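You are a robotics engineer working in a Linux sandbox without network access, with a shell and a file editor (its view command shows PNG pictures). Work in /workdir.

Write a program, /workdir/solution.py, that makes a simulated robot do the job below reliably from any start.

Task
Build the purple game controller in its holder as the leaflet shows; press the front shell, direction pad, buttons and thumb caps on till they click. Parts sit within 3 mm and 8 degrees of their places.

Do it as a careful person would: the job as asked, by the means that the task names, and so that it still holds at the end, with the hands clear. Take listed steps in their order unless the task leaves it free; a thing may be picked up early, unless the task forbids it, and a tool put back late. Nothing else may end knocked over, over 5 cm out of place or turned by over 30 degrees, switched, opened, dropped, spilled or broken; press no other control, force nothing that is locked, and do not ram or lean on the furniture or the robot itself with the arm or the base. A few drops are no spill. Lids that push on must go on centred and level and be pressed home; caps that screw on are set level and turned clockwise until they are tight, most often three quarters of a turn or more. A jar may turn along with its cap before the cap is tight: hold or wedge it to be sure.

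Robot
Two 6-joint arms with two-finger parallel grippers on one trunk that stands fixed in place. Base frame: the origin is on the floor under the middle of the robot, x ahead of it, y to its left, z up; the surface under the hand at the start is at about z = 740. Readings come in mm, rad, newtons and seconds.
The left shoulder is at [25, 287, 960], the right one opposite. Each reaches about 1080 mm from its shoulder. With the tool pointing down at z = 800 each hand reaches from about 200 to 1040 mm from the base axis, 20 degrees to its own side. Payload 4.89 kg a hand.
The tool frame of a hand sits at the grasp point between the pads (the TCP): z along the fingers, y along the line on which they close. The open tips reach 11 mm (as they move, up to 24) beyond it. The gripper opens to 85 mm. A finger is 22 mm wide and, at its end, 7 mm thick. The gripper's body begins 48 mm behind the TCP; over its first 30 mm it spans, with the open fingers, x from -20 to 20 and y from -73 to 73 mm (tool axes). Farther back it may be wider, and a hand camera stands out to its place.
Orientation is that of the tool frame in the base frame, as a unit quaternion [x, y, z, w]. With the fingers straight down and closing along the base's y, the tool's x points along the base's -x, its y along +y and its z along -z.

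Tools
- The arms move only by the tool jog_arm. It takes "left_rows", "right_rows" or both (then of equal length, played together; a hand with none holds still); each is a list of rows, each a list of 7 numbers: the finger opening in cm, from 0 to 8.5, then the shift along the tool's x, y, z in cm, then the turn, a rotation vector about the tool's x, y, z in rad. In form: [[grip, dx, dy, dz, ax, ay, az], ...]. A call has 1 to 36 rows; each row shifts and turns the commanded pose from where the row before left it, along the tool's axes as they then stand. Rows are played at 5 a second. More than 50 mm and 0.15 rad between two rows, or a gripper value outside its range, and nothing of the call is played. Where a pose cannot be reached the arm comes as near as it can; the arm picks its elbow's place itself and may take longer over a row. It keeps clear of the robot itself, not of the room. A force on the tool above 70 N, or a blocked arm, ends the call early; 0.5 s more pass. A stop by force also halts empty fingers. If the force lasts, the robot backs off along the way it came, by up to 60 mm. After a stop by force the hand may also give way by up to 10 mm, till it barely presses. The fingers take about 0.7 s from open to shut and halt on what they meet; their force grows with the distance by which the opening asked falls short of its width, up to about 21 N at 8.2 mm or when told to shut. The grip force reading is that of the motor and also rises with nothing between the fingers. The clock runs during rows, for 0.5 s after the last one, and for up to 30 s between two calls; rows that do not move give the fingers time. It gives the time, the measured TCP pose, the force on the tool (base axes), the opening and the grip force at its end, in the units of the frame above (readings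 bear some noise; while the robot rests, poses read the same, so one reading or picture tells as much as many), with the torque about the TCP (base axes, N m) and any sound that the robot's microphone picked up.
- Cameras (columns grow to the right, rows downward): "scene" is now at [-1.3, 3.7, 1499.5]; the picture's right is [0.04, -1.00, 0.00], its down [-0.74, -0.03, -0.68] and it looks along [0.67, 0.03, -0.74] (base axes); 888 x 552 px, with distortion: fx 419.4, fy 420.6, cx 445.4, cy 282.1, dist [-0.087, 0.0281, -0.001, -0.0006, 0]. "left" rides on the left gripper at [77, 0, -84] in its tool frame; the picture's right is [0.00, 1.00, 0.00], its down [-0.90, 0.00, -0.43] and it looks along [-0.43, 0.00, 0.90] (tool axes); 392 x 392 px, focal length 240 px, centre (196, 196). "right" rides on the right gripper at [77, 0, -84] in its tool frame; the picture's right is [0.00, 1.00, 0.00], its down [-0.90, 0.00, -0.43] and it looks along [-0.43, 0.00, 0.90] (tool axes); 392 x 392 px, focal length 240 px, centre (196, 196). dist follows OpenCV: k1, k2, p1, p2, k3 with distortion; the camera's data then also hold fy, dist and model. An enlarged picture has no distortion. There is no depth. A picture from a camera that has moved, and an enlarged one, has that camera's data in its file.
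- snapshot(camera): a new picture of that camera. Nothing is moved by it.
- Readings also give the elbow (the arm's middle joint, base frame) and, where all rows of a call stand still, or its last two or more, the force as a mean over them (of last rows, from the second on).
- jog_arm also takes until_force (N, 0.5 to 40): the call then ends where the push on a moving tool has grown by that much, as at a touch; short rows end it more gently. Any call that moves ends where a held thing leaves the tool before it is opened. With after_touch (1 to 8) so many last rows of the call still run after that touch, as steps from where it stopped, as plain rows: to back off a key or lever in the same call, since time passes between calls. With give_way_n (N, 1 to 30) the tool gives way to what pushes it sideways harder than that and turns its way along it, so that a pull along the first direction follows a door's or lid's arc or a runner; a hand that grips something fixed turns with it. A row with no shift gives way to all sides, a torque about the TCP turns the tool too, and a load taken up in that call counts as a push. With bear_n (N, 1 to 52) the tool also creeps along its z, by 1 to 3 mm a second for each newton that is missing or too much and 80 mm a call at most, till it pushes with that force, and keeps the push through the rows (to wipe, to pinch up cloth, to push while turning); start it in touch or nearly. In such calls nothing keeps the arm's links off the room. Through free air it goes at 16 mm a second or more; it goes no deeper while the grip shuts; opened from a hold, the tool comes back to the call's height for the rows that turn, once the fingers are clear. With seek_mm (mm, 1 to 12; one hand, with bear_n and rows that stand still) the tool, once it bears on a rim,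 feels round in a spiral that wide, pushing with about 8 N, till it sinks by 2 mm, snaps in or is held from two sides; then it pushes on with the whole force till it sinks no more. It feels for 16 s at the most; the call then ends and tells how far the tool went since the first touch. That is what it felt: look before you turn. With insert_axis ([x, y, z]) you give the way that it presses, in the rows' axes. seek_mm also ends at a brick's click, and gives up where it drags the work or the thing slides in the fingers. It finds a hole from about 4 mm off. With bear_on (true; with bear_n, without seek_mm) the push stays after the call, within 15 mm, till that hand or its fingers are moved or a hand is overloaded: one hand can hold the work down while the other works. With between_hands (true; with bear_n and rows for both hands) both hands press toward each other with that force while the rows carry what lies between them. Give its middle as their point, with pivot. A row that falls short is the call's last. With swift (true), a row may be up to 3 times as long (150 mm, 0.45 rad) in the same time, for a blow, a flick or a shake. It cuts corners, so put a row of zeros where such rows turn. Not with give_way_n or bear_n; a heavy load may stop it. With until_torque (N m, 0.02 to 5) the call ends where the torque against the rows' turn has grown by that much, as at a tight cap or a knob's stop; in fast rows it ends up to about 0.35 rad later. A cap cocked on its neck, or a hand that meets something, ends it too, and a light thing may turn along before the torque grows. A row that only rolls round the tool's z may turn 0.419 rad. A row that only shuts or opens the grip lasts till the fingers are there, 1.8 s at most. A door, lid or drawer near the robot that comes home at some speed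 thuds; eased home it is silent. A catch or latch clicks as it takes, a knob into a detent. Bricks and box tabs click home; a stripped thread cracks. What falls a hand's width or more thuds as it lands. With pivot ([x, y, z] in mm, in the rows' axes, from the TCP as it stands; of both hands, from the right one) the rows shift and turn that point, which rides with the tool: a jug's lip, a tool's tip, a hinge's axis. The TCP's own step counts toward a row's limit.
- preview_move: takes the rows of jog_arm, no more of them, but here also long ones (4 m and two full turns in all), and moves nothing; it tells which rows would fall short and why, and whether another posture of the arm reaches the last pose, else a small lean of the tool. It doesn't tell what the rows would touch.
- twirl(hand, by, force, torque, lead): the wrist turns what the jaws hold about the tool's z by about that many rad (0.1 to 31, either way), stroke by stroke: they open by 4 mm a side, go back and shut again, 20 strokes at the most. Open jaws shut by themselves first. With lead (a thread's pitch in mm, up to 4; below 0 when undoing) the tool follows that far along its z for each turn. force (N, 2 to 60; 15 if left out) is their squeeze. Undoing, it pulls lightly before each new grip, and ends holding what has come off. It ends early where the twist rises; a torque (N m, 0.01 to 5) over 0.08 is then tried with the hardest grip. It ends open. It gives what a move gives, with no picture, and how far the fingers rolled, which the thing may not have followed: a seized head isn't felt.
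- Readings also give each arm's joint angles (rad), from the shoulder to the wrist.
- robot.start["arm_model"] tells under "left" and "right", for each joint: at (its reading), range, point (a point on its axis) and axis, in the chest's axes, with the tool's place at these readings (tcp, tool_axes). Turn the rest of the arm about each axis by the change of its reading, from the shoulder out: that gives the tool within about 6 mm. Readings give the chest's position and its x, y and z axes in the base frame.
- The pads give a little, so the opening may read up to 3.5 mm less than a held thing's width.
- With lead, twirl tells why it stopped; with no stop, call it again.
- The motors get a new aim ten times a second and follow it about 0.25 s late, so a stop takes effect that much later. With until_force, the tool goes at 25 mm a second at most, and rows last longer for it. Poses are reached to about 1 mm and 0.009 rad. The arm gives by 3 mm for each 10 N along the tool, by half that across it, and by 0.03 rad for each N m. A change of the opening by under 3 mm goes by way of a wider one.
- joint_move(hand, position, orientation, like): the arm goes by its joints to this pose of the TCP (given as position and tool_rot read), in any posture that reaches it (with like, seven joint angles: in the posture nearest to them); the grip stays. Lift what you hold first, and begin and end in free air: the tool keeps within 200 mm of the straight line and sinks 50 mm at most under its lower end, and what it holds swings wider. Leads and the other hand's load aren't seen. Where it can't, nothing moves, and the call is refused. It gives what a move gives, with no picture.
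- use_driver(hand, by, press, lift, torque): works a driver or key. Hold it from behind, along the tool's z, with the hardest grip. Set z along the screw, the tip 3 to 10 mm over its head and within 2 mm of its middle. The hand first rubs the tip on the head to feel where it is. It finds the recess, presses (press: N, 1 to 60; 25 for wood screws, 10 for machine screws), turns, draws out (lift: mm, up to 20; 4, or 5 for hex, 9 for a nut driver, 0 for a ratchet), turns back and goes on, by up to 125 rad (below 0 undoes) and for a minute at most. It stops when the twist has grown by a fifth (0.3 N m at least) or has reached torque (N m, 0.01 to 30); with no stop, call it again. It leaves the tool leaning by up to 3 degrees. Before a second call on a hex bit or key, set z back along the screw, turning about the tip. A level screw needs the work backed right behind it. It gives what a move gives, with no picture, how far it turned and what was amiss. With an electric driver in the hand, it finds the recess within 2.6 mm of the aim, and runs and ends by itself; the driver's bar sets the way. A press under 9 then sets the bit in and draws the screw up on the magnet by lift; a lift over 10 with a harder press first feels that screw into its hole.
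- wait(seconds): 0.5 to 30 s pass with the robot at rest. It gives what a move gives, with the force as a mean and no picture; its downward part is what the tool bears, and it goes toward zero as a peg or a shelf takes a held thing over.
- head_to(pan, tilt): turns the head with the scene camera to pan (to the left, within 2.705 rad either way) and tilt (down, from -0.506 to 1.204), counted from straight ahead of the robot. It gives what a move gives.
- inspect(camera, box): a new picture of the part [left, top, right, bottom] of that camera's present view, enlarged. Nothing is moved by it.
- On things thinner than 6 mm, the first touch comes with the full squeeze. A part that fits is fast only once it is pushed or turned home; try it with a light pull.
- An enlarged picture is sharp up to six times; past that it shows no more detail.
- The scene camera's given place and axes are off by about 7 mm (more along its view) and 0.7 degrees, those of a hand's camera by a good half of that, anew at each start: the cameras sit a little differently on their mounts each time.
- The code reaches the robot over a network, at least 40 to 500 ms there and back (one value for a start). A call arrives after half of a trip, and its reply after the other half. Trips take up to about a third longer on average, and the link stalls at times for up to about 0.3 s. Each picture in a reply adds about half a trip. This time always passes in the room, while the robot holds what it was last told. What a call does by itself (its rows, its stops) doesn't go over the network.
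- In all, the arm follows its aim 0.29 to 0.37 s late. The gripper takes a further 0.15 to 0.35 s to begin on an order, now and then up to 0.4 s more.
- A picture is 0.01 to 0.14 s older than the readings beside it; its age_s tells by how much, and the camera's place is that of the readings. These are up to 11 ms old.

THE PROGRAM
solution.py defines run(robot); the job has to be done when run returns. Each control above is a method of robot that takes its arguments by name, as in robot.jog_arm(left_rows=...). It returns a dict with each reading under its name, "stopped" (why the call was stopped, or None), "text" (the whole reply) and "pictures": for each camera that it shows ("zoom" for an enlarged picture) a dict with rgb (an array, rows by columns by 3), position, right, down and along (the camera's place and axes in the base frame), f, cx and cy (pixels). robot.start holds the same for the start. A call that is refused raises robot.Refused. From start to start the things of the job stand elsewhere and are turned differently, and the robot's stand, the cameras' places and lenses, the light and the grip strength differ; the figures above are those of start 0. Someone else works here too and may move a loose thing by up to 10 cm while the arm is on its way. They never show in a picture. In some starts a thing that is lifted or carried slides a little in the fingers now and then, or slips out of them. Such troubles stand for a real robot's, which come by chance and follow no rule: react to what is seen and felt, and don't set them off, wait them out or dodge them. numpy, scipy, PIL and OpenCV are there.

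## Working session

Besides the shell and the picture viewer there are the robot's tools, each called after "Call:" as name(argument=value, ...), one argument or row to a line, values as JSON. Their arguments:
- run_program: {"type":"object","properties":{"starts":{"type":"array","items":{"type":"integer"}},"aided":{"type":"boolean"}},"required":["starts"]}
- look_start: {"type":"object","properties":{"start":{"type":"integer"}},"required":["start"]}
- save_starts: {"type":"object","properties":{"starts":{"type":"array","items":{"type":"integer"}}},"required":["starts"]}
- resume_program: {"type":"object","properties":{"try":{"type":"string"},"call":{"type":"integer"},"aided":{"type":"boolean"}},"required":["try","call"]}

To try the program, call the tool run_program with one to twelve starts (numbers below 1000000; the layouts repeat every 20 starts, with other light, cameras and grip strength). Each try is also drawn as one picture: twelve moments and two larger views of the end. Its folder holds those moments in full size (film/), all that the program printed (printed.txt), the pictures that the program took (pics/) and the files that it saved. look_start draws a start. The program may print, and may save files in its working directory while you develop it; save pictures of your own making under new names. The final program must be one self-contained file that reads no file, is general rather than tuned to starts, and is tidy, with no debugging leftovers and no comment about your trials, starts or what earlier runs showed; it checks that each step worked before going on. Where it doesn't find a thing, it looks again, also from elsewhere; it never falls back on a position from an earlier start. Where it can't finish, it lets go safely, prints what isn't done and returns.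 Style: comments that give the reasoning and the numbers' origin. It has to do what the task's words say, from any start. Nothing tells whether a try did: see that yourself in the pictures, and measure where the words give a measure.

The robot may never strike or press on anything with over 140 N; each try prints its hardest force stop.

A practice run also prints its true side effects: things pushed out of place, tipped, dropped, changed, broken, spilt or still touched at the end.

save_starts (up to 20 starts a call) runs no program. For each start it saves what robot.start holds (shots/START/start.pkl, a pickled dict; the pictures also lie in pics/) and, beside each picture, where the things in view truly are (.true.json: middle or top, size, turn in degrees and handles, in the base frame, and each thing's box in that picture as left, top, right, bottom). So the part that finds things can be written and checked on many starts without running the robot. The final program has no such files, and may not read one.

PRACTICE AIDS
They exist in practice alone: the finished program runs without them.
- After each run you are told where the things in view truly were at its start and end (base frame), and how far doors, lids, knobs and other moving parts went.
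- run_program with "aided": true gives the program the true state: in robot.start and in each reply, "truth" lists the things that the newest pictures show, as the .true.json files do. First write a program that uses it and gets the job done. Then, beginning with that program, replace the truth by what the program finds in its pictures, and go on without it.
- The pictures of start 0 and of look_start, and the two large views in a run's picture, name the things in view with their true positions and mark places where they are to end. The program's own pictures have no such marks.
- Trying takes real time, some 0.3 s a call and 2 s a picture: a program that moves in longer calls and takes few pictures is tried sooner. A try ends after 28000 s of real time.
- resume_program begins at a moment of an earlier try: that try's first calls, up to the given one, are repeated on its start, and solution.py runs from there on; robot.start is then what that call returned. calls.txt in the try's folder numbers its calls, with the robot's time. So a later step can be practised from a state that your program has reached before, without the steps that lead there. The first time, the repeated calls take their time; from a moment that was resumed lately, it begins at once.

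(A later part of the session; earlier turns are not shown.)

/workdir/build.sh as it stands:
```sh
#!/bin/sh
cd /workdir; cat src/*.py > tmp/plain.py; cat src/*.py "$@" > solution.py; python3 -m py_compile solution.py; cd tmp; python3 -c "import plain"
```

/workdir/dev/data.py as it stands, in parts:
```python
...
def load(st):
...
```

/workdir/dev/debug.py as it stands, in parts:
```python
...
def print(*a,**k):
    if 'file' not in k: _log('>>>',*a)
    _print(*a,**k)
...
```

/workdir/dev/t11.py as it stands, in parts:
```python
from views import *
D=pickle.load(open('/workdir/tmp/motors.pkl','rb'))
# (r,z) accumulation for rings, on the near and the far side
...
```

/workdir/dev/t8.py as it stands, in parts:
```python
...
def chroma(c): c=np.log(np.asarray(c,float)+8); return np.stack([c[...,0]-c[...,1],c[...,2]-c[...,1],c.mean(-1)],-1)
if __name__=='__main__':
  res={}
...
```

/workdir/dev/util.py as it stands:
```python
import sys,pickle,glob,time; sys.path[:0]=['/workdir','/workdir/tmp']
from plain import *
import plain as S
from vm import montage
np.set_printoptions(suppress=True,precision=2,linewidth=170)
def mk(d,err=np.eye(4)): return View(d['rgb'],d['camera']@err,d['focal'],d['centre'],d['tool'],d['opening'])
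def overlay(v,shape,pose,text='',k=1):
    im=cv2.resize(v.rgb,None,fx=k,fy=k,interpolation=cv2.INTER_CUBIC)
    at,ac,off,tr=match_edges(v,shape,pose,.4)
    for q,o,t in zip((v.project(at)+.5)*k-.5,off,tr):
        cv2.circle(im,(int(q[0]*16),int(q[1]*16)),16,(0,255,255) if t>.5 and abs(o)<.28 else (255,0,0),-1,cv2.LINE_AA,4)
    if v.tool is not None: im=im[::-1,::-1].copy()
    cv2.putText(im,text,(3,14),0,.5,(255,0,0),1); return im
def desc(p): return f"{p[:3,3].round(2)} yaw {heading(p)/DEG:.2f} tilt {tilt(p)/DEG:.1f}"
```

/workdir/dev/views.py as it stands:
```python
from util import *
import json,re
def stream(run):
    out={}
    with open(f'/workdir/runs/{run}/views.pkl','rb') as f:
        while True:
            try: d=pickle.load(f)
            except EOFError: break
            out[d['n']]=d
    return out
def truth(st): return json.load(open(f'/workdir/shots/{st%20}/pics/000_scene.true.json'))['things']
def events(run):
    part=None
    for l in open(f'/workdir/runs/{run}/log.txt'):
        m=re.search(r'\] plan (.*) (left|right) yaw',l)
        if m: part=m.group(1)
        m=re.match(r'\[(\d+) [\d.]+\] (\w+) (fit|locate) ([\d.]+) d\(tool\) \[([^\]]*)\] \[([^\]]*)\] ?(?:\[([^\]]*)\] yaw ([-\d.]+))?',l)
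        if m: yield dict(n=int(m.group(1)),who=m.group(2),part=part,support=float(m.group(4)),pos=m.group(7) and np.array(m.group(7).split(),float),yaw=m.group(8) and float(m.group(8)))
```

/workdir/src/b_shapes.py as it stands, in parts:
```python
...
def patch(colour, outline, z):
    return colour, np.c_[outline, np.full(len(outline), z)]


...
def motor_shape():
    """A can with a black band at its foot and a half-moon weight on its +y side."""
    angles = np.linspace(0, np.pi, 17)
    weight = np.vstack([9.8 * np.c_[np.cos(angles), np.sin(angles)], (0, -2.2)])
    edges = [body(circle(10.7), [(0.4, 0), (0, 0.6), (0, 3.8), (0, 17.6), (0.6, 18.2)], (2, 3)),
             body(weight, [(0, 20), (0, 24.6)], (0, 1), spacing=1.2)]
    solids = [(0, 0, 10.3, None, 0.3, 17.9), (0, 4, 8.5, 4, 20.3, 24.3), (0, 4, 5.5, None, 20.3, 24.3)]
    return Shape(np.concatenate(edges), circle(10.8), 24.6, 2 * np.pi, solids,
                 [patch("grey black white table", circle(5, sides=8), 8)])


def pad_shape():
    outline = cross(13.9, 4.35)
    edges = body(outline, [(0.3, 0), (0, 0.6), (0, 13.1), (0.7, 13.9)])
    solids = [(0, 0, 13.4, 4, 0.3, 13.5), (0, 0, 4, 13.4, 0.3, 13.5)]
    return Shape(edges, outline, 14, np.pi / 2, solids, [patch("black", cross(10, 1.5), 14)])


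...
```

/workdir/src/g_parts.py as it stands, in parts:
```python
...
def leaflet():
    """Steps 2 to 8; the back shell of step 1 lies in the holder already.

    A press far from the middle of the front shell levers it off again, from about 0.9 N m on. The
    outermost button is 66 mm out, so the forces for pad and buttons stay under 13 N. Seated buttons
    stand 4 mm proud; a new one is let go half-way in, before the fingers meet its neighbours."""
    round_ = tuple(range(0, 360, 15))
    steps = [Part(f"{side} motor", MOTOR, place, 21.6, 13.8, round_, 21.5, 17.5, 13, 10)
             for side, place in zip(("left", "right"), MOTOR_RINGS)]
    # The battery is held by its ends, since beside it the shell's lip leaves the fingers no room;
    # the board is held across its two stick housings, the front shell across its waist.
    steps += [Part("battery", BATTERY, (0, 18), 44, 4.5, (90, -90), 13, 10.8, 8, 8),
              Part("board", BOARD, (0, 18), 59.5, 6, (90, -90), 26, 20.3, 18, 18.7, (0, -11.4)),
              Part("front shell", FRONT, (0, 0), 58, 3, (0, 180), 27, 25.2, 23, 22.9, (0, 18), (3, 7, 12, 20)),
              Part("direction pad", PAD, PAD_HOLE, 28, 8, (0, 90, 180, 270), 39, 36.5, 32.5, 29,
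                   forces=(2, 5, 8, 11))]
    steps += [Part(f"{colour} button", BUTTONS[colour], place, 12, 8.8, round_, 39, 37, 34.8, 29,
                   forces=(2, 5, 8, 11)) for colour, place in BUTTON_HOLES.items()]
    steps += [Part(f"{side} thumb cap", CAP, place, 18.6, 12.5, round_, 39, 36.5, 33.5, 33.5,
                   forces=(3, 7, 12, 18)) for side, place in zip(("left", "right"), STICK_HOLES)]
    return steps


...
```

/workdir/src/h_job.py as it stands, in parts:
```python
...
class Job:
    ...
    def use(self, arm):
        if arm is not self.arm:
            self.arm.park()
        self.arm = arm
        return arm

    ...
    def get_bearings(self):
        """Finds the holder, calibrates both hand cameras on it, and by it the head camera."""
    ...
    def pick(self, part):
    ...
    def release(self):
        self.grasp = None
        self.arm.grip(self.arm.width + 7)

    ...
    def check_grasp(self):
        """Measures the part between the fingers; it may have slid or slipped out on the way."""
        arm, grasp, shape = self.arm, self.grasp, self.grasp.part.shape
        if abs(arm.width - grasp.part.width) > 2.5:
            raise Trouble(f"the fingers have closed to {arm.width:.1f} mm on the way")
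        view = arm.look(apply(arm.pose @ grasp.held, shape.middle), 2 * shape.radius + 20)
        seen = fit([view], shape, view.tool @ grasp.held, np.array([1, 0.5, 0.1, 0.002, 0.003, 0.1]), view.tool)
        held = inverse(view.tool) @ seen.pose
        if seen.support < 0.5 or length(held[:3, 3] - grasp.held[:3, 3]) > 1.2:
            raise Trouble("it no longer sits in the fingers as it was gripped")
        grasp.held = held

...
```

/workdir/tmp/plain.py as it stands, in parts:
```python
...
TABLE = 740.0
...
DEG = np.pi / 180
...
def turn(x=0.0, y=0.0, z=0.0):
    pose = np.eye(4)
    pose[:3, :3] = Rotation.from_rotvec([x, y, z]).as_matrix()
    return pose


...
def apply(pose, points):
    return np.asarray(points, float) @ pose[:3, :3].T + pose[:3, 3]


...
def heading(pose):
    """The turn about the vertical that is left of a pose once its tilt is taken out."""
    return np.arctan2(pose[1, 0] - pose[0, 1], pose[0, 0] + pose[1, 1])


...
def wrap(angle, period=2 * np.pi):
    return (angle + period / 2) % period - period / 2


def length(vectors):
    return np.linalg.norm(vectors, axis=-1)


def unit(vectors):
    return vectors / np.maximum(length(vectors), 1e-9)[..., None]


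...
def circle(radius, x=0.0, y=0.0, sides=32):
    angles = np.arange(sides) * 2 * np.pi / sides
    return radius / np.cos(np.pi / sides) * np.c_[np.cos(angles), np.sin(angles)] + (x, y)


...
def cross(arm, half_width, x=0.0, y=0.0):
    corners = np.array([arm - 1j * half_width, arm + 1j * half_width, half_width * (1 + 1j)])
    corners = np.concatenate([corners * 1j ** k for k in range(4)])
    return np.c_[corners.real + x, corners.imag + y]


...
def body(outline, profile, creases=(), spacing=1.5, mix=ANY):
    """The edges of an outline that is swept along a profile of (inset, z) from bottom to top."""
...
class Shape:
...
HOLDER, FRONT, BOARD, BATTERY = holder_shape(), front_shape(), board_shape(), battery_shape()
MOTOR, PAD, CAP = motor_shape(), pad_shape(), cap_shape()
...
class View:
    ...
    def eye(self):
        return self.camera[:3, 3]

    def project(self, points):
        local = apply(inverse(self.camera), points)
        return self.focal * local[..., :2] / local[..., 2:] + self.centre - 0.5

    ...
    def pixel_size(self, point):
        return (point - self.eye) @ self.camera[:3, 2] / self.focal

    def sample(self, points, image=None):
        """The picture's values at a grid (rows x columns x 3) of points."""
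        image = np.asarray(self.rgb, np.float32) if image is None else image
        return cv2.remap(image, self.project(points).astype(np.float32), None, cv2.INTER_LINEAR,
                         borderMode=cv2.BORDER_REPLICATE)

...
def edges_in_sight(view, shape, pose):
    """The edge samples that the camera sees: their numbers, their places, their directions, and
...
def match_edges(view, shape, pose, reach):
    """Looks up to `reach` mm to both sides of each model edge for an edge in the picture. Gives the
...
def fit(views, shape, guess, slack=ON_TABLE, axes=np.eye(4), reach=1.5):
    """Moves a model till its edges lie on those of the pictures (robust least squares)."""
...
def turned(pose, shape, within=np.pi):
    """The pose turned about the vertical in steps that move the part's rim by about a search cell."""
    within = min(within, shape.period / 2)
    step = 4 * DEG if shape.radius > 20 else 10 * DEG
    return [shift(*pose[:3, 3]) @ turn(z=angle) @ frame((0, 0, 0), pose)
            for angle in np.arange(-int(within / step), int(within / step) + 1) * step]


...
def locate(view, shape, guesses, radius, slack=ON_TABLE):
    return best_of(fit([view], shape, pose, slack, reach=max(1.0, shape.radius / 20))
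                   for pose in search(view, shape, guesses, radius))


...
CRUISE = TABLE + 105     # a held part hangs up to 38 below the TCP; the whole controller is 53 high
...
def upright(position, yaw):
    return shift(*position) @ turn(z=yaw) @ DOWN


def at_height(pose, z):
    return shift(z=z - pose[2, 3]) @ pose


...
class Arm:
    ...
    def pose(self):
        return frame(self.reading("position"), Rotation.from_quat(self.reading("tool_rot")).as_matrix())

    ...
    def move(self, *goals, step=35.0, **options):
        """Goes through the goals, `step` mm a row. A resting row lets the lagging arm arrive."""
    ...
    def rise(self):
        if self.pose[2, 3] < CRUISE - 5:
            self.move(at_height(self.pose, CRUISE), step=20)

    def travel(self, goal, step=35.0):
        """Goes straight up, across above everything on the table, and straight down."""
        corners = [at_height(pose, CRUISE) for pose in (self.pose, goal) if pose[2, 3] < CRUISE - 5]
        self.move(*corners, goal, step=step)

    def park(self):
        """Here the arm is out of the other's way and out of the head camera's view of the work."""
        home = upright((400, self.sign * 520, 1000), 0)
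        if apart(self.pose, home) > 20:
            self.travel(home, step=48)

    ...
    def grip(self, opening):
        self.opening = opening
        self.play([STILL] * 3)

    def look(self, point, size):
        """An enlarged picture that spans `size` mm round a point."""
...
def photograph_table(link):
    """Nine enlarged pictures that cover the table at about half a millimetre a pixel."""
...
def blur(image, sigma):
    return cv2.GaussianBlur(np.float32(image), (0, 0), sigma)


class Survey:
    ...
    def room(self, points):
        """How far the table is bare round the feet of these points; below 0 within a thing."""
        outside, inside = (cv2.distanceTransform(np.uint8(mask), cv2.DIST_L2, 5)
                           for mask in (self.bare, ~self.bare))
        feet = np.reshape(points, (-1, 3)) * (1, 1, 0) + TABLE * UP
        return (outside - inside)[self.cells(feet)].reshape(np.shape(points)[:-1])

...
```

```bash
cd /workdir && cat > dev/t12.py <<'E'
from views import *
D=pickle.load(open('/workdir/tmp/motors.pkl','rb'))
def model(R=10.95,f=.8,b=4.2,t=17.9,t2=18.6,w0=19.9,w1=24.5):
    angles = np.linspace(0, np.pi, 10)
    weight = np.vstack([9.9 * np.c_[np.cos(angles), np.sin(angles)], (-2.7, -2),(2.7,-2)])
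    edges = [body(circle(R), [(0.6, 0), (0, f), (0, b), (0, t), (0.6, t2)], (2, 3)),
             body(weight, [(0, w0), (0, w1)], (0, 1), spacing=1.0)]
    solids = [(0, 0, 10.3, None, 0.3, 18.1), (0, 3, 8, 3, 20.3, 24.1), (0, 4, 5.5, None, 20.3, 24.1)]
    return Shape(np.concatenate(edges), circle(11), 24.6, 2 * np.pi, solids)
M=model()
if __name__=='__main__':
  import collections
  R=collections.defaultdict(list); sup=[]; dx=[]
  for run,who,d,p in D:
    v=mk(d); f=fit([v],M,p,np.array([5,5,1e-3,1e-5,1e-5,1e-5])); sup.append(f.support); dx.append((who,((f.pose[:3,3]-p[:3,3])@v.tool[:3,:3])[0]))
    idx,*_=edges_in_sight(v,M,f.pose); at,ac,off,tr=match_edges(v,M,f.pose,.6)
    e=M.edges[idx]; loc=ac@f.pose[:3,:3]; rad=unit(e['at']*(1,1,0))
    for i in range(len(e)):
        if tr[i]>.5: R[round(e['at'][i,2],1) if abs(e['along'][i,2])<.1 else -1].append((loc[i]@rad[i],loc[i,2],off[i]))
  for z in sorted(R):
    a=np.array(R[z]); print(z,len(a),np.linalg.lstsq(np.vstack([a[:,:2],np.eye(2)]),np.r_[a[:,2],0,0],rcond=None)[0],np.median(a[:,2]).round(2))
  print(np.mean(sup),np.min(sup),np.mean([x for w,x in dx if w=='measure']),np.mean([x for w,x in dx if w!='measure']))
E
cd dev; python3 t12.py
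```

```text
-1 1906 [-0.01  0.  ] 0.03
0.8 897 [-0.08 -0.07] -0.05
4.2 907 [0.13 0.43] -0.02
17.9 1588 [-0.04  0.05] -0.0
18.6 12 [0.13 0.12] 0.16
19.9 1259 [ 0.12 -0.01] 0.11
24.5 2755 [0.08 0.03] 0.05
0.9056762793411401 0.7111122440801908 -0.13076901925586218 -0.46624691219870873
```

```bash
cd /workdir && cat > dev/t13.py <<'E'
from t12 import *
M=model(b=4.3,w1=24.55)
angles = np.linspace(0, np.pi, 10)
W = np.vstack([9.9 * np.c_[np.cos(angles), np.sin(angles)], (-2.7, -2),(2.7,-2)])
def spin_score(v,shape,pose,k):
    im=blur(v.rgb,.7)
    _,at,along,across=edges_in_sight(v,shape,pose); px=v.pixel_size(at.mean(0))
    lever=abs(np.cross(at-pose[:3,3],across)@pose[:3,2])
    pts=at[:,None]+across[:,None]*np.array([-px,px])[:,None]
    c=sum(v.sample(pts+j*px*along[:,None],im) for j in (-2,0,2))/3
    s=length(c[:,1]-c[:,0])/2
    return np.average(s/(s+k),weights=lever)
def top_score(v,pose):
    g=np.mgrid[-11:11:177j,-11:11:177j]; im=v.sample(apply(pose,np.dstack([g[1],g[0],0*g[0]+24.55])))
    s=length(np.dstack(np.gradient(blur(im,1),axis=(0,1)))); s=s/(s+1.5)
    out=[]
    for a in range(-180,180):
        m=np.zeros((177,177),'u1'); cv2.fillPoly(m,[np.int32(16*(88+8*W@turn(z=a*DEG)[:2,:2].T))],1,shift=4)
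        dist=cv2.distanceTransform(m,cv2.DIST_L2,5)
        out.append(s[(dist>0)&(dist<1.5)].mean()-s[(dist>4)&(dist<10)].mean())
    return np.argmax(out)-180
E=[]
for run,who,d,p in D:
    v=mk(d); p0=p@turn(z=np.random.uniform(-3,3)); f=locate(v,M,turned(p0,M),5)
    e0=wrap(heading(f.pose)-heading(p))/DEG
    r=[e0]
    for k in (1.5,4):
        A=np.arange(-40,41,1.); a=A[np.argmax([spin_score(v,M,f.pose@turn(z=a*DEG),k) for a in A])]; r.append(e0+a)
    a=top_score(v,f.pose); r.append(wrap(e0+a,360))
    r.append(wrap(heading(fit([v],M,f.pose@turn(z=a*DEG),reach=.4).pose)-heading(p))/DEG)
    E.append(r)
    if np.max(np.abs(r))>2.5: print(run,who,np.array(r))
E=np.array(E); print(E.std(0),np.median(abs(E),0))
E
cd dev; python3 t13.py
```

```text
016_start50 grasp [-2.26 -3.26 -3.26 -3.26 -2.5 ]
[0.63 0.78 0.77 1.03 0.66] [0.45 0.52 0.52 0.76 0.47]
```

```bash
cd /workdir && python3 - <<'E'
import re
p='src/b_shapes.py'; s=open(p).read()
a=s.index('    angles = np.linspace(0, np.pi, 17)'); b=s.index('def pad_shape')
s=s[:a]+'''    angles = np.linspace(0, np.pi, 10)
    weight = np.vstack([9.95 * np.c_[np.cos(angles), np.sin(angles)], (-2.7, -2), (2.7, -2)])
    edges = [body(circle(10.95), [(0.6, 0), (0, 0.8), (0, 4.3), (0, 17.9), (0.6, 18.6)], (2, 3)),
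             body(weight, [(0, 19.9), (0, 24.55)], (0, 1), spacing=1)]
    solids = [(0, 0, 10.3, None, 0.3, 18.1), (0, 3, 8, 3, 20.3, 24.1), (0, 4, 5.5, None, 20.3, 24.1)]
    return Shape(np.concatenate(edges), circle(11), 24.6, 2 * np.pi, solids,
                 [patch("grey black white table", circle(5, sides=8), 8)])


'''+s[b:]
open(p,'w').write(s)
E
grep "plan left thumb" runs/016_start42/log.txt | head -1
cat > solution.py <<'E'
def run(robot):
    side='left' if robot.start['left_position'][2]<900 else 'right'
    for f in (7,10,12,15,18,22,26,7,3):
        r=robot.jog_arm(**{side+'_rows':[[0]*7]*8},bear_n=f)
        print(f,round(r[side+'_position'][2]-740-23.9,2),r[side+'_force'],r.get('heard'))
    robot.jog_arm(**{side+'_rows':[[0,0,0,-2,0,0,0]]*4})
E
```

```text
[294 432.1] plan left thumb cap left yaw 0 room [10.98]
```

Call:
resume_program(
  try="016_start42",
  call=317,
)

```text
start 42: the program ran to its end; ended at 486 s after 10 calls; force stops 0; side effects: none; picture: runs/017_start42/film.png
truly, at the start (base frame, mm): rumble motor middle [808.0, 54.0, 752.0], turned -105.0 degrees; rumble motor middle [818.0, 122.0, 752.0], turned 60.0 degrees; battery pack middle [564.0, 322.0, 744.0], turned 76.0 degrees; stick board middle [508.0, 145.0, 750.0], turned -110.0 degrees; purple front shell middle [750.0, -175.0, 748.0], turned 107.0 degrees; white thumb cap middle [762.0, 181.0, 749.0], turned -85.0 degrees; white thumb cap middle [732.0, 221.0, 749.0], turned -90.0 degrees; direction pad middle [588.0, 168.0, 747.0], turned -98.0 degrees; orange face button middle [576.0, 248.0, 747.0], turned -29.0 degrees; teal face button middle [593.0, -68.0, 747.0], turned -56.0 degrees; pink face button middle [637.0, 176.0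, 747.0], turned -82.0 degrees; yellow face button middle [574.0, -33.0, 747.0], turned -173.0 degrees; white face button middle [557.0, 41.0, 747.0], turned -76.0 degrees; shaft cover middle [695.0, 405.0, 764.0], turned -90.0 degrees; dust washer middle [631.0, 405.0, 761.0], turned -90.0 degrees; ball top middle [759.0, 405.0, 764.0], turned -90.0 degrees
truly, at the end (base frame, mm): rumble motor middle [667.0, 115.0, 762.0], turned -87.0 degrees; rumble motor middle [666.0, -15.0, 762.0], turned -117.0 degrees; battery pack middle [714.0, 50.0, 752.0], turned -90.0 degrees; stick board middle [714.0, 50.0, 769.0], turned -90.0 degrees; purple front shell middle [696.0, 50.0, 771.0], turned -90.0 degrees; white thumb cap middle [762.0, 181.0, 749.0], turned -85.0 degrees; white thumb cap middle [702.0, 73.0, 784.0], turned -90.0 degrees; direction pad middle [720.0, 99.0, 776.0], turned -90.0 degrees; orange face button middle [732.0, 1.0, 776.0], turned -29.0 degrees; pink face button middle [707.0, 1.0, 776.0], turned -42.0 degrees; purple back shell middle [698.0, 50.0, 755.0], turned -90.0 degrees; controller leaflet middle [963.0, 67.0, 873.0], turned -92.0 degrees; board rest middle [619.0, -150.0, 747.0], turned -90.0 degrees; shaft cover middle [695.0, 405.0, 764.0], turned -90.0 degrees; ball top middle [759.0, 405.0, 764.0], turned -90.0 degrees; peg stand middle [695.0, 405.0, 751.0], turned -90.0 degrees
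7 52.8 [-0.6, -0.3, 6.8] None
10 52.7 [-1.7, 0.7, 10.7] None
12 52.7 [-0.7, -0.8, 12.1] None
15 52.6 [-2.6, -0.7, 14.5] None
18 52.5 [-2.2, 2.0, 18.3] None
22 52.5 [-2.6, -0.5, 21.4] None
26 52.4 [-4.2, 0.6, 25.9] None
7 52.8 [1.0, -0.1, 6.7] None
3 52.9 [-0.5, 0.3, 3.0] None
```

```bash
cd /workdir; for r in runs/016_start4[12469] runs/016_start5[124]; do sed -n '/board: in place/,/front shell: in place/p' $r/log.txt | grep -E "bear|HEARD" | sed -E 's/^\[([0-9]+) [0-9.]+\]/\1/; s/yaw.*tilt [0-9.]+//' | tr -s ' ' | tr '\n' '|'; echo; done; sed -n '/front shell: in place/,/orange button: in place/p' runs/016_start41/log.txt | grep -E "bear|HEARD|>>>" | sed -E 's/^\[([0-9]+) [0-9.]+\]/\1/; s/yaw.*tilt [0-9.]+//' | tr -s ' ' | tr '\n' '|' | sed 's/in place|/\n/g'; grep -c pop runs/01[56]_*/log.txt | tr '\n' ' '
```

```text
124 bear 3 [ 0.31 -0.23 24.11] [ 1.2 -0.2 2.2]|131 bear 3 [ 0.13 11.95 39.76] [ 0. -0.5 3.7]|132 HEARD snap|132 bear 7 [ 0.13 12.05 38.76] [-1.4 0.6 6.9]|
143 bear 3 [ 0.18 -0.02 23.89] [0. 0.4 2.5]|150 bear 3 [-0.08 12.13 39.8 ] [-0.3 -0.9 3. ]|151 HEARD snap|151 bear 7 [-0.08 11.93 38.7 ] [-1.4 -1.5 9.1]|
139 HEARD snap|139 bear 3 [-0.16 0.35 23.69] [1.1 0. 0.7]|146 bear 3 [-0.08 12.26 38.77] [-0.4 -0.5 2.4]|147 bear 7 [-0.08 12.26 38.77] [-1.5 -1.1 6.3]|
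140 bear 3 [-0.15 0.42 24.01] [ 0.2 -0.7 2.2]|147 bear 3 [-0.13 12.51 39.92] [ 0. -0.2 3.4]|148 HEARD snap|148 bear 7 [ 0.17 12.51 38.62] [-1.4 -1.3 7.9]|
146 bear 3 [ 0.1 -0.03 24.05] [0. 0.7 3.3]|153 bear 3 [-0.68 12.1 39.81] [-0.6 -0.3 3.6]|154 HEARD snap|154 bear 7 [-0.17 12.2 38.71] [-1.9 -2. 7.7]|
129 bear 3 [-0.3 0.4 24.3] [-0.2 -0.9 2.5]|136 bear 3 [ 0.45 12.16 39.82] [-0.2 -1.4 2. ]|137 HEARD snap|137 bear 7 [ 0.35 12.06 38.92] [-2.7 -0.2 6.8]|
145 bear 3 [-0.17 0.26 24.31] [-0.7 -0.1 2.5]|152 HEARD snap|152 bear 3 [-0.13 11.57 39.18] [-0.9 -0.2 3.1]|153 bear 7 [-0.13 11.57 39.18] [-2. -1. 6.7]|
150 bear 3 [-0.48 0.04 24.24] [0.5 0.2 3.2]|157 bear 3 [-0.19 12.07 39.91] [-0.3 -1. 3. ]|158 HEARD snap|158 bear 7 [-0.43 12.21 39.01] [-2. -0.1 6.5]|
133 >>> front shell: 
148 bear 3 [-49.13 24.18 32.56] [ 0.6 0.3 -0.1]|155 HEARD snap|155 bear 2 [-49.57 24.07 43.07] [-1. 0.8 1.8]|156 bear 5 [-49.57 24.07 43.07] [-0.8 -0.8 4.9]|157 >>> direction pad: 
171 bear 3 [ 0.25 29.89 33.77] [ 0.4 -0.2 -0.4]|178 HEARD snap|178 bear 2 [ 0.38 29.86 42.97] [-0.8 -0.3 3. ]|179 bear 5 [ 0.38 29.96 42.87] [-1.5 -0.5 4.4]|180 >>> white button: 
195 bear 3 [36.49 24.39 34.97] [-0.1 0.4 0.4]|202 HEARD snap|202 bear 2 [36.29 24.05 42.77] [-0.8 -0.3 2. ]|203 bear 5 [36.29 24.15 42.67] [-1.6 0.8 6.8]|204 >>> yellow button: 
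219 bear 3 [49.19 11.6 34.46] [0.1 0.1 0.1]|226 HEARD snap|226 bear 2 [48.95 11.52 42.96] [ 0. -0.1 3. ]|227 bear 5 [48.95 11.52 42.86] [-0.4 0.5 4.9]|228 >>> pink button: 
243 bear 3 [61.52 24.43 35.18] [0.4 0.4 0.8]|250 HEARD snap|250 bear 2 [61.63 24.64 43.07] [-1. 0.4 2.6]|251 bear 5 [61.63 24.64 42.97] [-0.3 0.9 4.1]|252 >>> teal button: 
267 bear 3 [48.62 36.36 35. ] [-0.4 0. -0.4]|274 HEARD snap|274 bear 2 [49.33 36.4 43.08] [ 0.8 0.5 -0.2]|275 bear 5 [49.43 36.45 42.88] [-2. 0.2 4.2]|276 >>> orange button: 
runs/015_start23/log.txt:0 runs/015_start28/log.txt:0 runs/015_start33/log.txt:0 runs/015_start38/log.txt:0 runs/016_start40/log.txt:0 runs/016_start41/log.txt:0 runs/016_start42/log.txt:0 runs/016_start44/log.txt:0 runs/016_start45/log.txt:0 runs/016_start46/log.txt:0 runs/016_start47/log.txt:0 runs/016_start49/log.txt:0 runs/016_start50/log.txt:0 runs/016_start51/log.txt:0 runs/016_start52/log.txt:0 runs/016_start54/log.txt:0 
```

```bash
cd /workdir && sed -i 's/round_, 39, 36.5, 33.5, 33.5,/round_, 39, 36.5, 35, 32.5,/; s/Part("battery", BATTERY, (0, 18), 44/Part("battery", BATTERY, (0, 18.35), 44/' src/g_parts.py && sed -i 's/if seen.support < 0.5 or length(held\[:3, 3\] - grasp.held\[:3, 3\]) > 1.2:/if seen.support < 0.35 or length(held[:3, 3] - grasp.held[:3, 3]) > 2.2:/' src/h_job.py && cat > dev/drop.py <<'E'

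def run(robot):
    job=Job(robot); job.get_bearings(); rng=np.random.default_rng(int(abs(robot.start['left_position'][0])*10))
    spots=np.array(list(itertools.product(range(420,760,10),range(-330,331,10),[TABLE]))); used=[]
    for part in job.parts:
        if part.shape.radius>50 or part.pose is None: continue
        try:
            job.pick(part); arm=job.arm
            m=np.minimum(job.survey.room(spots),60)+rng.uniform(0,5,len(spots))+np.minimum(arm.sign*spots[:,1]+100,0)
            for u in used: m+=np.minimum(length(spots-u)-80,0)
            s=spots[m.argmax()]; used.append(s)
            lean=rng.uniform(45,75)*DEG if part.shape not in (BATTERY,PAD) else 100*DEG
            g=upright(s+(0,0,55 if lean<1 else 85 if lean<1.5 else 130),0)
            arm.travel(at_height(g,TABLE+130)); arm.move(at_height(g,TABLE+130)@turn(y=lean),g@turn(y=lean)); job.release(); arm.move(at_height(arm.pose,TABLE+130),at_height(g,TABLE+130))
        except Trouble as t:
            print(part.name,t); job.grasp=None; job.arm.grip(85); job.arm.rise()
    job.arm.park(); job.link('wait',seconds=5)
    T=job.link('snapshot',camera='scene')['truth']; T=T['things'] if isinstance(T,dict) else T
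    tiles=photograph_table(job.link); out=dict(truth=T,tiles=[t.__dict__ for t in tiles],views=[],correction=job.correction,holder=job.holder)
    for t in T:
        if not any(k in t['name'] for k in ('motor','battery','thumb','direction','face button')): continue
        c=np.array(t['centre']); print(t['name'],c,t['tilt'])
        if c[2]<740 or not 330<c[0]<900 or abs(c[1])>420: continue
        arm=job.use(job.arms[0] if c[1]>-150 else job.arms[1]); arm.opening=60; vs=[]
        try:
            for yaw in (-40,40):
                arm.travel(upright((c[0],c[1],CRUISE),yaw*DEG)); vs.append(arm.look(c,80).__dict__)
            out['views'].append((t,vs))
        except Trouble as e: print(e)
    pickle.dump(out,open('drop.pkl','wb')); job.arm.park()
E
./build.sh dev/debug.py dev/drop.py
```

```text
(no output)
```

Call:
run_program(
  starts=[2,6,12,16],
  aided=true,
)

```text
start 2: the program ran to its end; ended at 378 s after 213 calls; force stops 0; side effects: none; picture: runs/018_start2/film.png
truly, at the start (base frame, mm): rumble motor middle [808.0, 54.0, 752.0], turned -105.0 degrees; rumble motor middle [818.0, 122.0, 752.0], turned 60.0 degrees; battery pack middle [564.0, 322.0, 744.0], turned 76.0 degrees; stick board middle [508.0, 145.0, 750.0], turned -110.0 degrees; purple front shell middle [750.0, -175.0, 748.0], turned 107.0 degrees; white thumb cap middle [762.0, 181.0, 749.0], turned -85.0 degrees; white thumb cap middle [732.0, 221.0, 749.0], turned -90.0 degrees; direction pad middle [588.0, 168.0, 747.0], turned -98.0 degrees; orange face button middle [576.0, 248.0, 747.0], turned -29.0 degrees; teal face button middle [593.0, -68.0, 747.0], turned -56.0 degrees; pink face button middle [637.0, 176.0, 747.0], turned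 -82.0 degrees; yellow face button middle [574.0, -33.0, 747.0], turned -173.0 degrees; white face button middle [557.0, 41.0, 747.0], turned -76.0 degrees; board rest middle [619.0, -150.0, 747.0], turned -90.0 degrees; purple back shell middle [698.0, 50.0, 755.0], turned -90.0 degrees; dust washer middle [631.0, 405.0, 761.0], turned -90.0 degrees
truly, at the end (base frame, mm): rumble motor middle [804.0, 52.0, 752.0], turned -129.0 degrees; rumble motor middle [432.0, -43.0, 752.0], turned 57.0 degrees; battery pack middle [458.0, 408.0, 744.0], turned 84.0 degrees; stick board middle [508.0, 145.0, 750.0], turned -110.0 degrees; purple front shell middle [750.0, -175.0, 748.0], turned 107.0 degrees; white thumb cap middle [698.0, 215.0, 749.0], turned -13.0 degrees; white thumb cap middle [529.0, 247.0, 749.0], turned -90.0 degrees; direction pad middle [345.0, 61.0, 747.0], turned -89.0 degrees; orange face button middle [575.0, 198.0, 746.0], turned -42.0 degrees; teal face button middle [445.0, -110.0, 747.0], turned 154.0 degrees; pink face button middle [746.0, 351.0, 746.0], turned -33.0 degrees; yellow face button middle [625.0, 215.0, 747.0], turned -138.0 degrees; white face button middle [430.0, 330.0, 747.0], turned -75.0 degrees; dust washer middle [631.0, 405.0, 761.0], turned -90.0 degrees; arcade stick case middle [695.0, 590.0, 783.0], turned -90.0 degrees; shaft cover middle [695.0, 405.0, 764.0], turned -90.0 degrees
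left motor the arm stopped in row 1 (left hand): the held thing left the tool; the commanded pose is now the measured one
pink button the left arm fell short of its aim
orange button the arm stopped in row 10 (left hand): the held thing left the tool; the commanded pose is now the measured one
rumble motor [804.  52. 752.] 0
rumble motor [432. -43. 752.] 0
battery pack [458. 408. 744.] 180
white thumb cap [698. 215. 749.] 90
white thumb cap [529. 247. 749.] 0
direction pad [345.  61. 747.] 0
orange face button [575. 198. 746.] 90
teal face button [ 445. -110.  747.] 180
pink face button [746. 351. 746.] 90
yellow face button [625. 215. 747.] 180
white face button [430. 330. 747.] 0

start 6: the program ran to its end; ended at 390 s after 217 calls; force stops 0; side effects: none; picture: runs/018_start6/film.png
truly, at the start (base frame, mm): rumble motor middle [694.0, -102.0, 752.0], turned 150.0 degrees; rumble motor middle [677.0, 319.0, 752.0], turned -89.0 degrees; battery pack middle [484.0, 196.0, 744.0], turned -166.0 degrees; stick board middle [511.0, -63.0, 750.0], turned -45.0 degrees; purple front shell middle [748.0, -189.0, 748.0], turned -2.0 degrees; white thumb cap middle [818.0, 170.0, 749.0], turned -10.0 degrees; white thumb cap middle [751.0, 226.0, 749.0], turned 12.0 degrees; direction pad middle [505.0, 53.0, 747.0], turned -103.0 degrees; orange face button middle [549.0, 205.0, 747.0], turned -20.0 degrees; teal face button middle [624.0, -75.0, 747.0], turned -74.0 degrees; pink face button middle [711.0, 188.0, 747.0], turned -121.0 degrees; yellow face button middle [592.0, -53.0, 747.0], turned -82.0 degrees; white face button middle [596.0, 52.0, 747.0], turned -118.0 degrees; dust washer middle [631.0, 405.0, 761.0], turned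 -90.0 degrees; shaft cover middle [695.0, 405.0, 764.0], turned -90.0 degrees; peg stand middle [695.0, 405.0, 751.0], turned -90.0 degrees
truly, at the end (base frame, mm): rumble motor middle [657.0, 254.0, 751.0], turned 149.0 degrees; rumble motor middle [384.0, 283.0, 752.0], turned -107.0 degrees; battery pack middle [358.0, 208.0, 744.0], turned -71.0 degrees; stick board middle [511.0, -63.0, 750.0], turned -45.0 degrees; purple front shell middle [748.0, -189.0, 748.0], turned -2.0 degrees; white thumb cap middle [598.0, 171.0, 749.0], turned -53.0 degrees; white thumb cap middle [420.0, -24.0, 750.0], turned -36.0 degrees; direction pad middle [550.0, 41.0, 747.0], turned 135.0 degrees; orange face button middle [539.0, 118.0, 746.0], turned 0.0 degrees; teal face button middle [470.0, 36.0, 746.0], turned -75.0 degrees; pink face button middle [495.0, 113.0, 746.0], turned -103.0 degrees; yellow face button middle [531.0, 57.0, 746.0], turned -12.0 degrees; white face button middle [529.0, 300.0, 747.0], turned -116.0 degrees; dust washer middle [631.0, 405.0, 761.0], turned -90.0 degrees; arcade stick case middle [695.0, 590.0, 783.0], turned -90.0 degrees; shaft cover middle [695.0, 405.0, 764.0], turned -90.0 degrees
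rumble motor [657. 254. 751.] 90
rumble motor [384. 283. 752.] 180
battery pack [358. 208. 744.] 0
white thumb cap [598. 171. 749.] 180
white thumb cap [420. -24. 750.] 94
direction pad [550.  41. 747.] 0
orange face button [539. 118. 746.] 90
teal face button [470.  36. 746.] 90
pink face button [495. 113. 746.] 90
yellow face button [531.  57. 746.] 90
white face button [529. 300. 747.] 0

start 12: the program ran to its end; ended at 378 s after 215 calls; force stops 0; side effects: none; picture: runs/018_start12/film.png
truly, at the start (base frame, mm): rumble motor middle [769.0, -95.0, 752.0], turned -119.0 degrees; rumble motor middle [486.0, 143.0, 752.0], turned -135.0 degrees; battery pack middle [770.0, 90.0, 744.0], turned -169.0 degrees; stick board middle [448.0, -75.0, 750.0], turned -17.0 degrees; purple front shell middle [690.0, -206.0, 748.0], turned 177.0 degrees; white thumb cap middle [625.0, 154.0, 749.0], turned -80.0 degrees; white thumb cap middle [707.0, 137.0, 749.0], turned 114.0 degrees; direction pad middle [546.0, 119.0, 747.0], turned -107.0 degrees; orange face button middle [439.0, 147.0, 747.0], turned 136.0 degrees; teal face button middle [497.0, -4.0, 747.0], turned -107.0 degrees; pink face button middle [538.0, -31.0, 747.0], turned 176.0 degrees; yellow face button middle [538.0, -134.0, 747.0], turned -97.0 degrees; white face button middle [552.0, 6.0, 747.0], turned -88.0 degrees; shaft cover middle [645.0, 355.0, 764.0], turned -90.0 degrees; ball top middle [709.0, 355.0, 764.0], turned -90.0 degrees; dust washer middle [581.0, 355.0, 761.0], turned -90.0 degrees
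truly, at the end (base frame, mm): rumble motor middle [419.0, 197.0, 752.0], turned 111.0 degrees; rumble motor middle [390.0, 311.0, 751.0], turned 52.0 degrees; battery pack middle [410.0, 138.0, 754.0], turned -86.0 degrees; stick board middle [448.0, -75.0, 750.0], turned -17.0 degrees; purple front shell middle [690.0, -206.0, 748.0], turned 177.0 degrees; white thumb cap middle [551.0, 249.0, 749.0], turned -134.0 degrees; white thumb cap middle [763.0, 56.0, 750.0], turned 81.0 degrees; direction pad middle [533.0, 272.0, 747.0], turned -90.0 degrees; orange face button middle [444.0, 69.0, 746.0], turned -91.0 degrees; teal face button middle [445.0, 52.0, 746.0], turned -140.0 degrees; pink face button middle [516.0, -8.0, 747.0], turned 170.0 degrees; yellow face button middle [747.0, 275.0, 746.0], turned -64.0 degrees; white face button middle [506.0, 349.0, 746.0], turned 5.0 degrees; arcade stick case middle [645.0, 540.0, 783.0], turned -90.0 degrees; dust washer middle [581.0, 355.0, 761.0], turned -90.0 degrees; shaft cover middle [645.0, 355.0, 764.0], turned -90.0 degrees
yellow button the left arm fell short of its aim
right thumb cap the left arm fell short of its aim
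rumble motor [419. 197. 752.] 0
rumble motor [390. 311. 751.] 90
battery pack [410. 138. 754.] 90
white thumb cap [551. 249. 749.] 90
white thumb cap [763.  56. 750.] 92
direction pad [533. 272. 747.] 0
orange face button [444.  69. 746.] 90
teal face button [445.  52. 746.] 90
pink face button [516.  -8. 747.] 0
yellow face button [747. 275. 746.] 90
white face button [506. 349. 746.] 90

start 16: the program ran to its end; ended at 361 s after 209 calls; force stops 0; side effects: none; picture: runs/018_start16/film.png
truly, at the start (base frame, mm): rumble motor middle [881.0, 246.0, 752.0], turned 54.0 degrees; rumble motor middle [602.0, 191.0, 752.0], turned 85.0 degrees; battery pack middle [533.0, -68.0, 744.0], turned 67.0 degrees; stick board middle [571.0, 77.0, 750.0], turned -77.0 degrees; purple front shell middle [810.0, -220.0, 748.0], turned 155.0 degrees; white thumb cap middle [656.0, 138.0, 749.0], turned -64.0 degrees; white thumb cap middle [708.0, 197.0, 749.0], turned -149.0 degrees; direction pad middle [768.0, 137.0, 747.0], turned -104.0 degrees; orange face button middle [750.0, 225.0, 747.0], turned -80.0 degrees; teal face button middle [621.0, -45.0, 747.0], turned -66.0 degrees; pink face button middle [605.0, 96.0, 747.0], turned -66.0 degrees; yellow face button middle [630.0, -85.0, 747.0], turned -86.0 degrees; white face button middle [656.0, 41.0, 747.0], turned 175.0 degrees; dust washer middle [681.0, 355.0, 761.0], turned -90.0 degrees; shaft cover middle [745.0, 355.0, 764.0], turned -90.0 degrees; board rest middle [669.0, -200.0, 747.0], turned -90.0 degrees
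truly, at the end (base frame, mm): rumble motor middle [855.0, 175.0, 752.0], turned 56.0 degrees; rumble motor middle [469.0, -73.0, 751.0], turned 82.0 degrees; battery pack middle [385.0, 279.0, 744.0], turned 88.0 degrees; stick board middle [571.0, 77.0, 750.0], turned -77.0 degrees; purple front shell middle [810.0, -220.0, 748.0], turned 155.0 degrees; white thumb cap middle [624.0, 162.0, 750.0], turned -33.0 degrees; white thumb cap middle [786.0, 304.0, 749.0], turned -28.0 degrees; direction pad middle [356.0, -31.0, 753.0], turned 76.0 degrees; orange face button middle [503.0, -23.0, 747.0], turned -171.0 degrees; teal face button middle [564.0, -148.0, 746.0], turned -30.0 degrees; pink face button middle [504.0, 235.0, 746.0], turned -22.0 degrees; yellow face button middle [585.0, 312.0, 747.0], turned 34.0 degrees; white face button middle [415.0, 118.0, 747.0], turned -155.0 degrees; dust washer middle [681.0, 355.0, 761.0], turned -90.0 degrees; arcade stick case middle [745.0, 540.0, 783.0], turned -90.0 degrees
right motor it does not lie where it was seen before
left thumb cap the left arm fell short of its aim
rumble motor [855. 175. 752.] 0
rumble motor [469. -73. 751.] 145
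battery pack [385. 279. 744.] 180
white thumb cap [624. 162. 750.] 94
white thumb cap [786. 304. 749.] 180
direction pad [356. -31. 753.] 90
orange face button [503. -23. 747.] 180
teal face button [ 564. -148.  746.] 90
pink face button [504. 235. 746.] 90
yellow face button [585. 312. 747.] 180
white face button [415. 118. 747.] 0
```

```bash
cd /workdir; cat > dev/t14.py <<'E'
from views import *
ims={}
for st in (2,6,12,16):
    d=pickle.load(open(f'/workdir/runs/018_start{st}/drop.pkl','rb'))
    for t,vs in d['views']:
        k=t['name'].split()[-1]
        for x in vs:
            v=mk(x); c=v.project(np.array(t['centre'])); h={'button':11,'cap':16,'motor':19,'pad':19,'pack':29}[k]/v.pixel_size(np.array(t['centre']))
            im=cv2.warpAffine(v.rgb,np.c_[-np.eye(2)*h/80,c+h],(160,160),flags=cv2.INTER_CUBIC|cv2.WARP_INVERSE_MAP)
            im=np.clip(im*1.3,0,255).astype('u1'); cv2.putText(im,str(t['tilt']),(2,12),0,.45,(255,0,0)); ims.setdefault(k=='button',[]).append(im)
for b,l in ims.items():
    l+= [0*l[0]]*(-len(l)%10); cv2.imwrite(f'/workdir/tmp/m{int(b)}.png',np.vstack([np.hstack(l[i:i+10]) for i in range(0,len(l),10)])[:,:,::-1])
E
cd dev; python3 t14.py
```

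```text
(no output)
```

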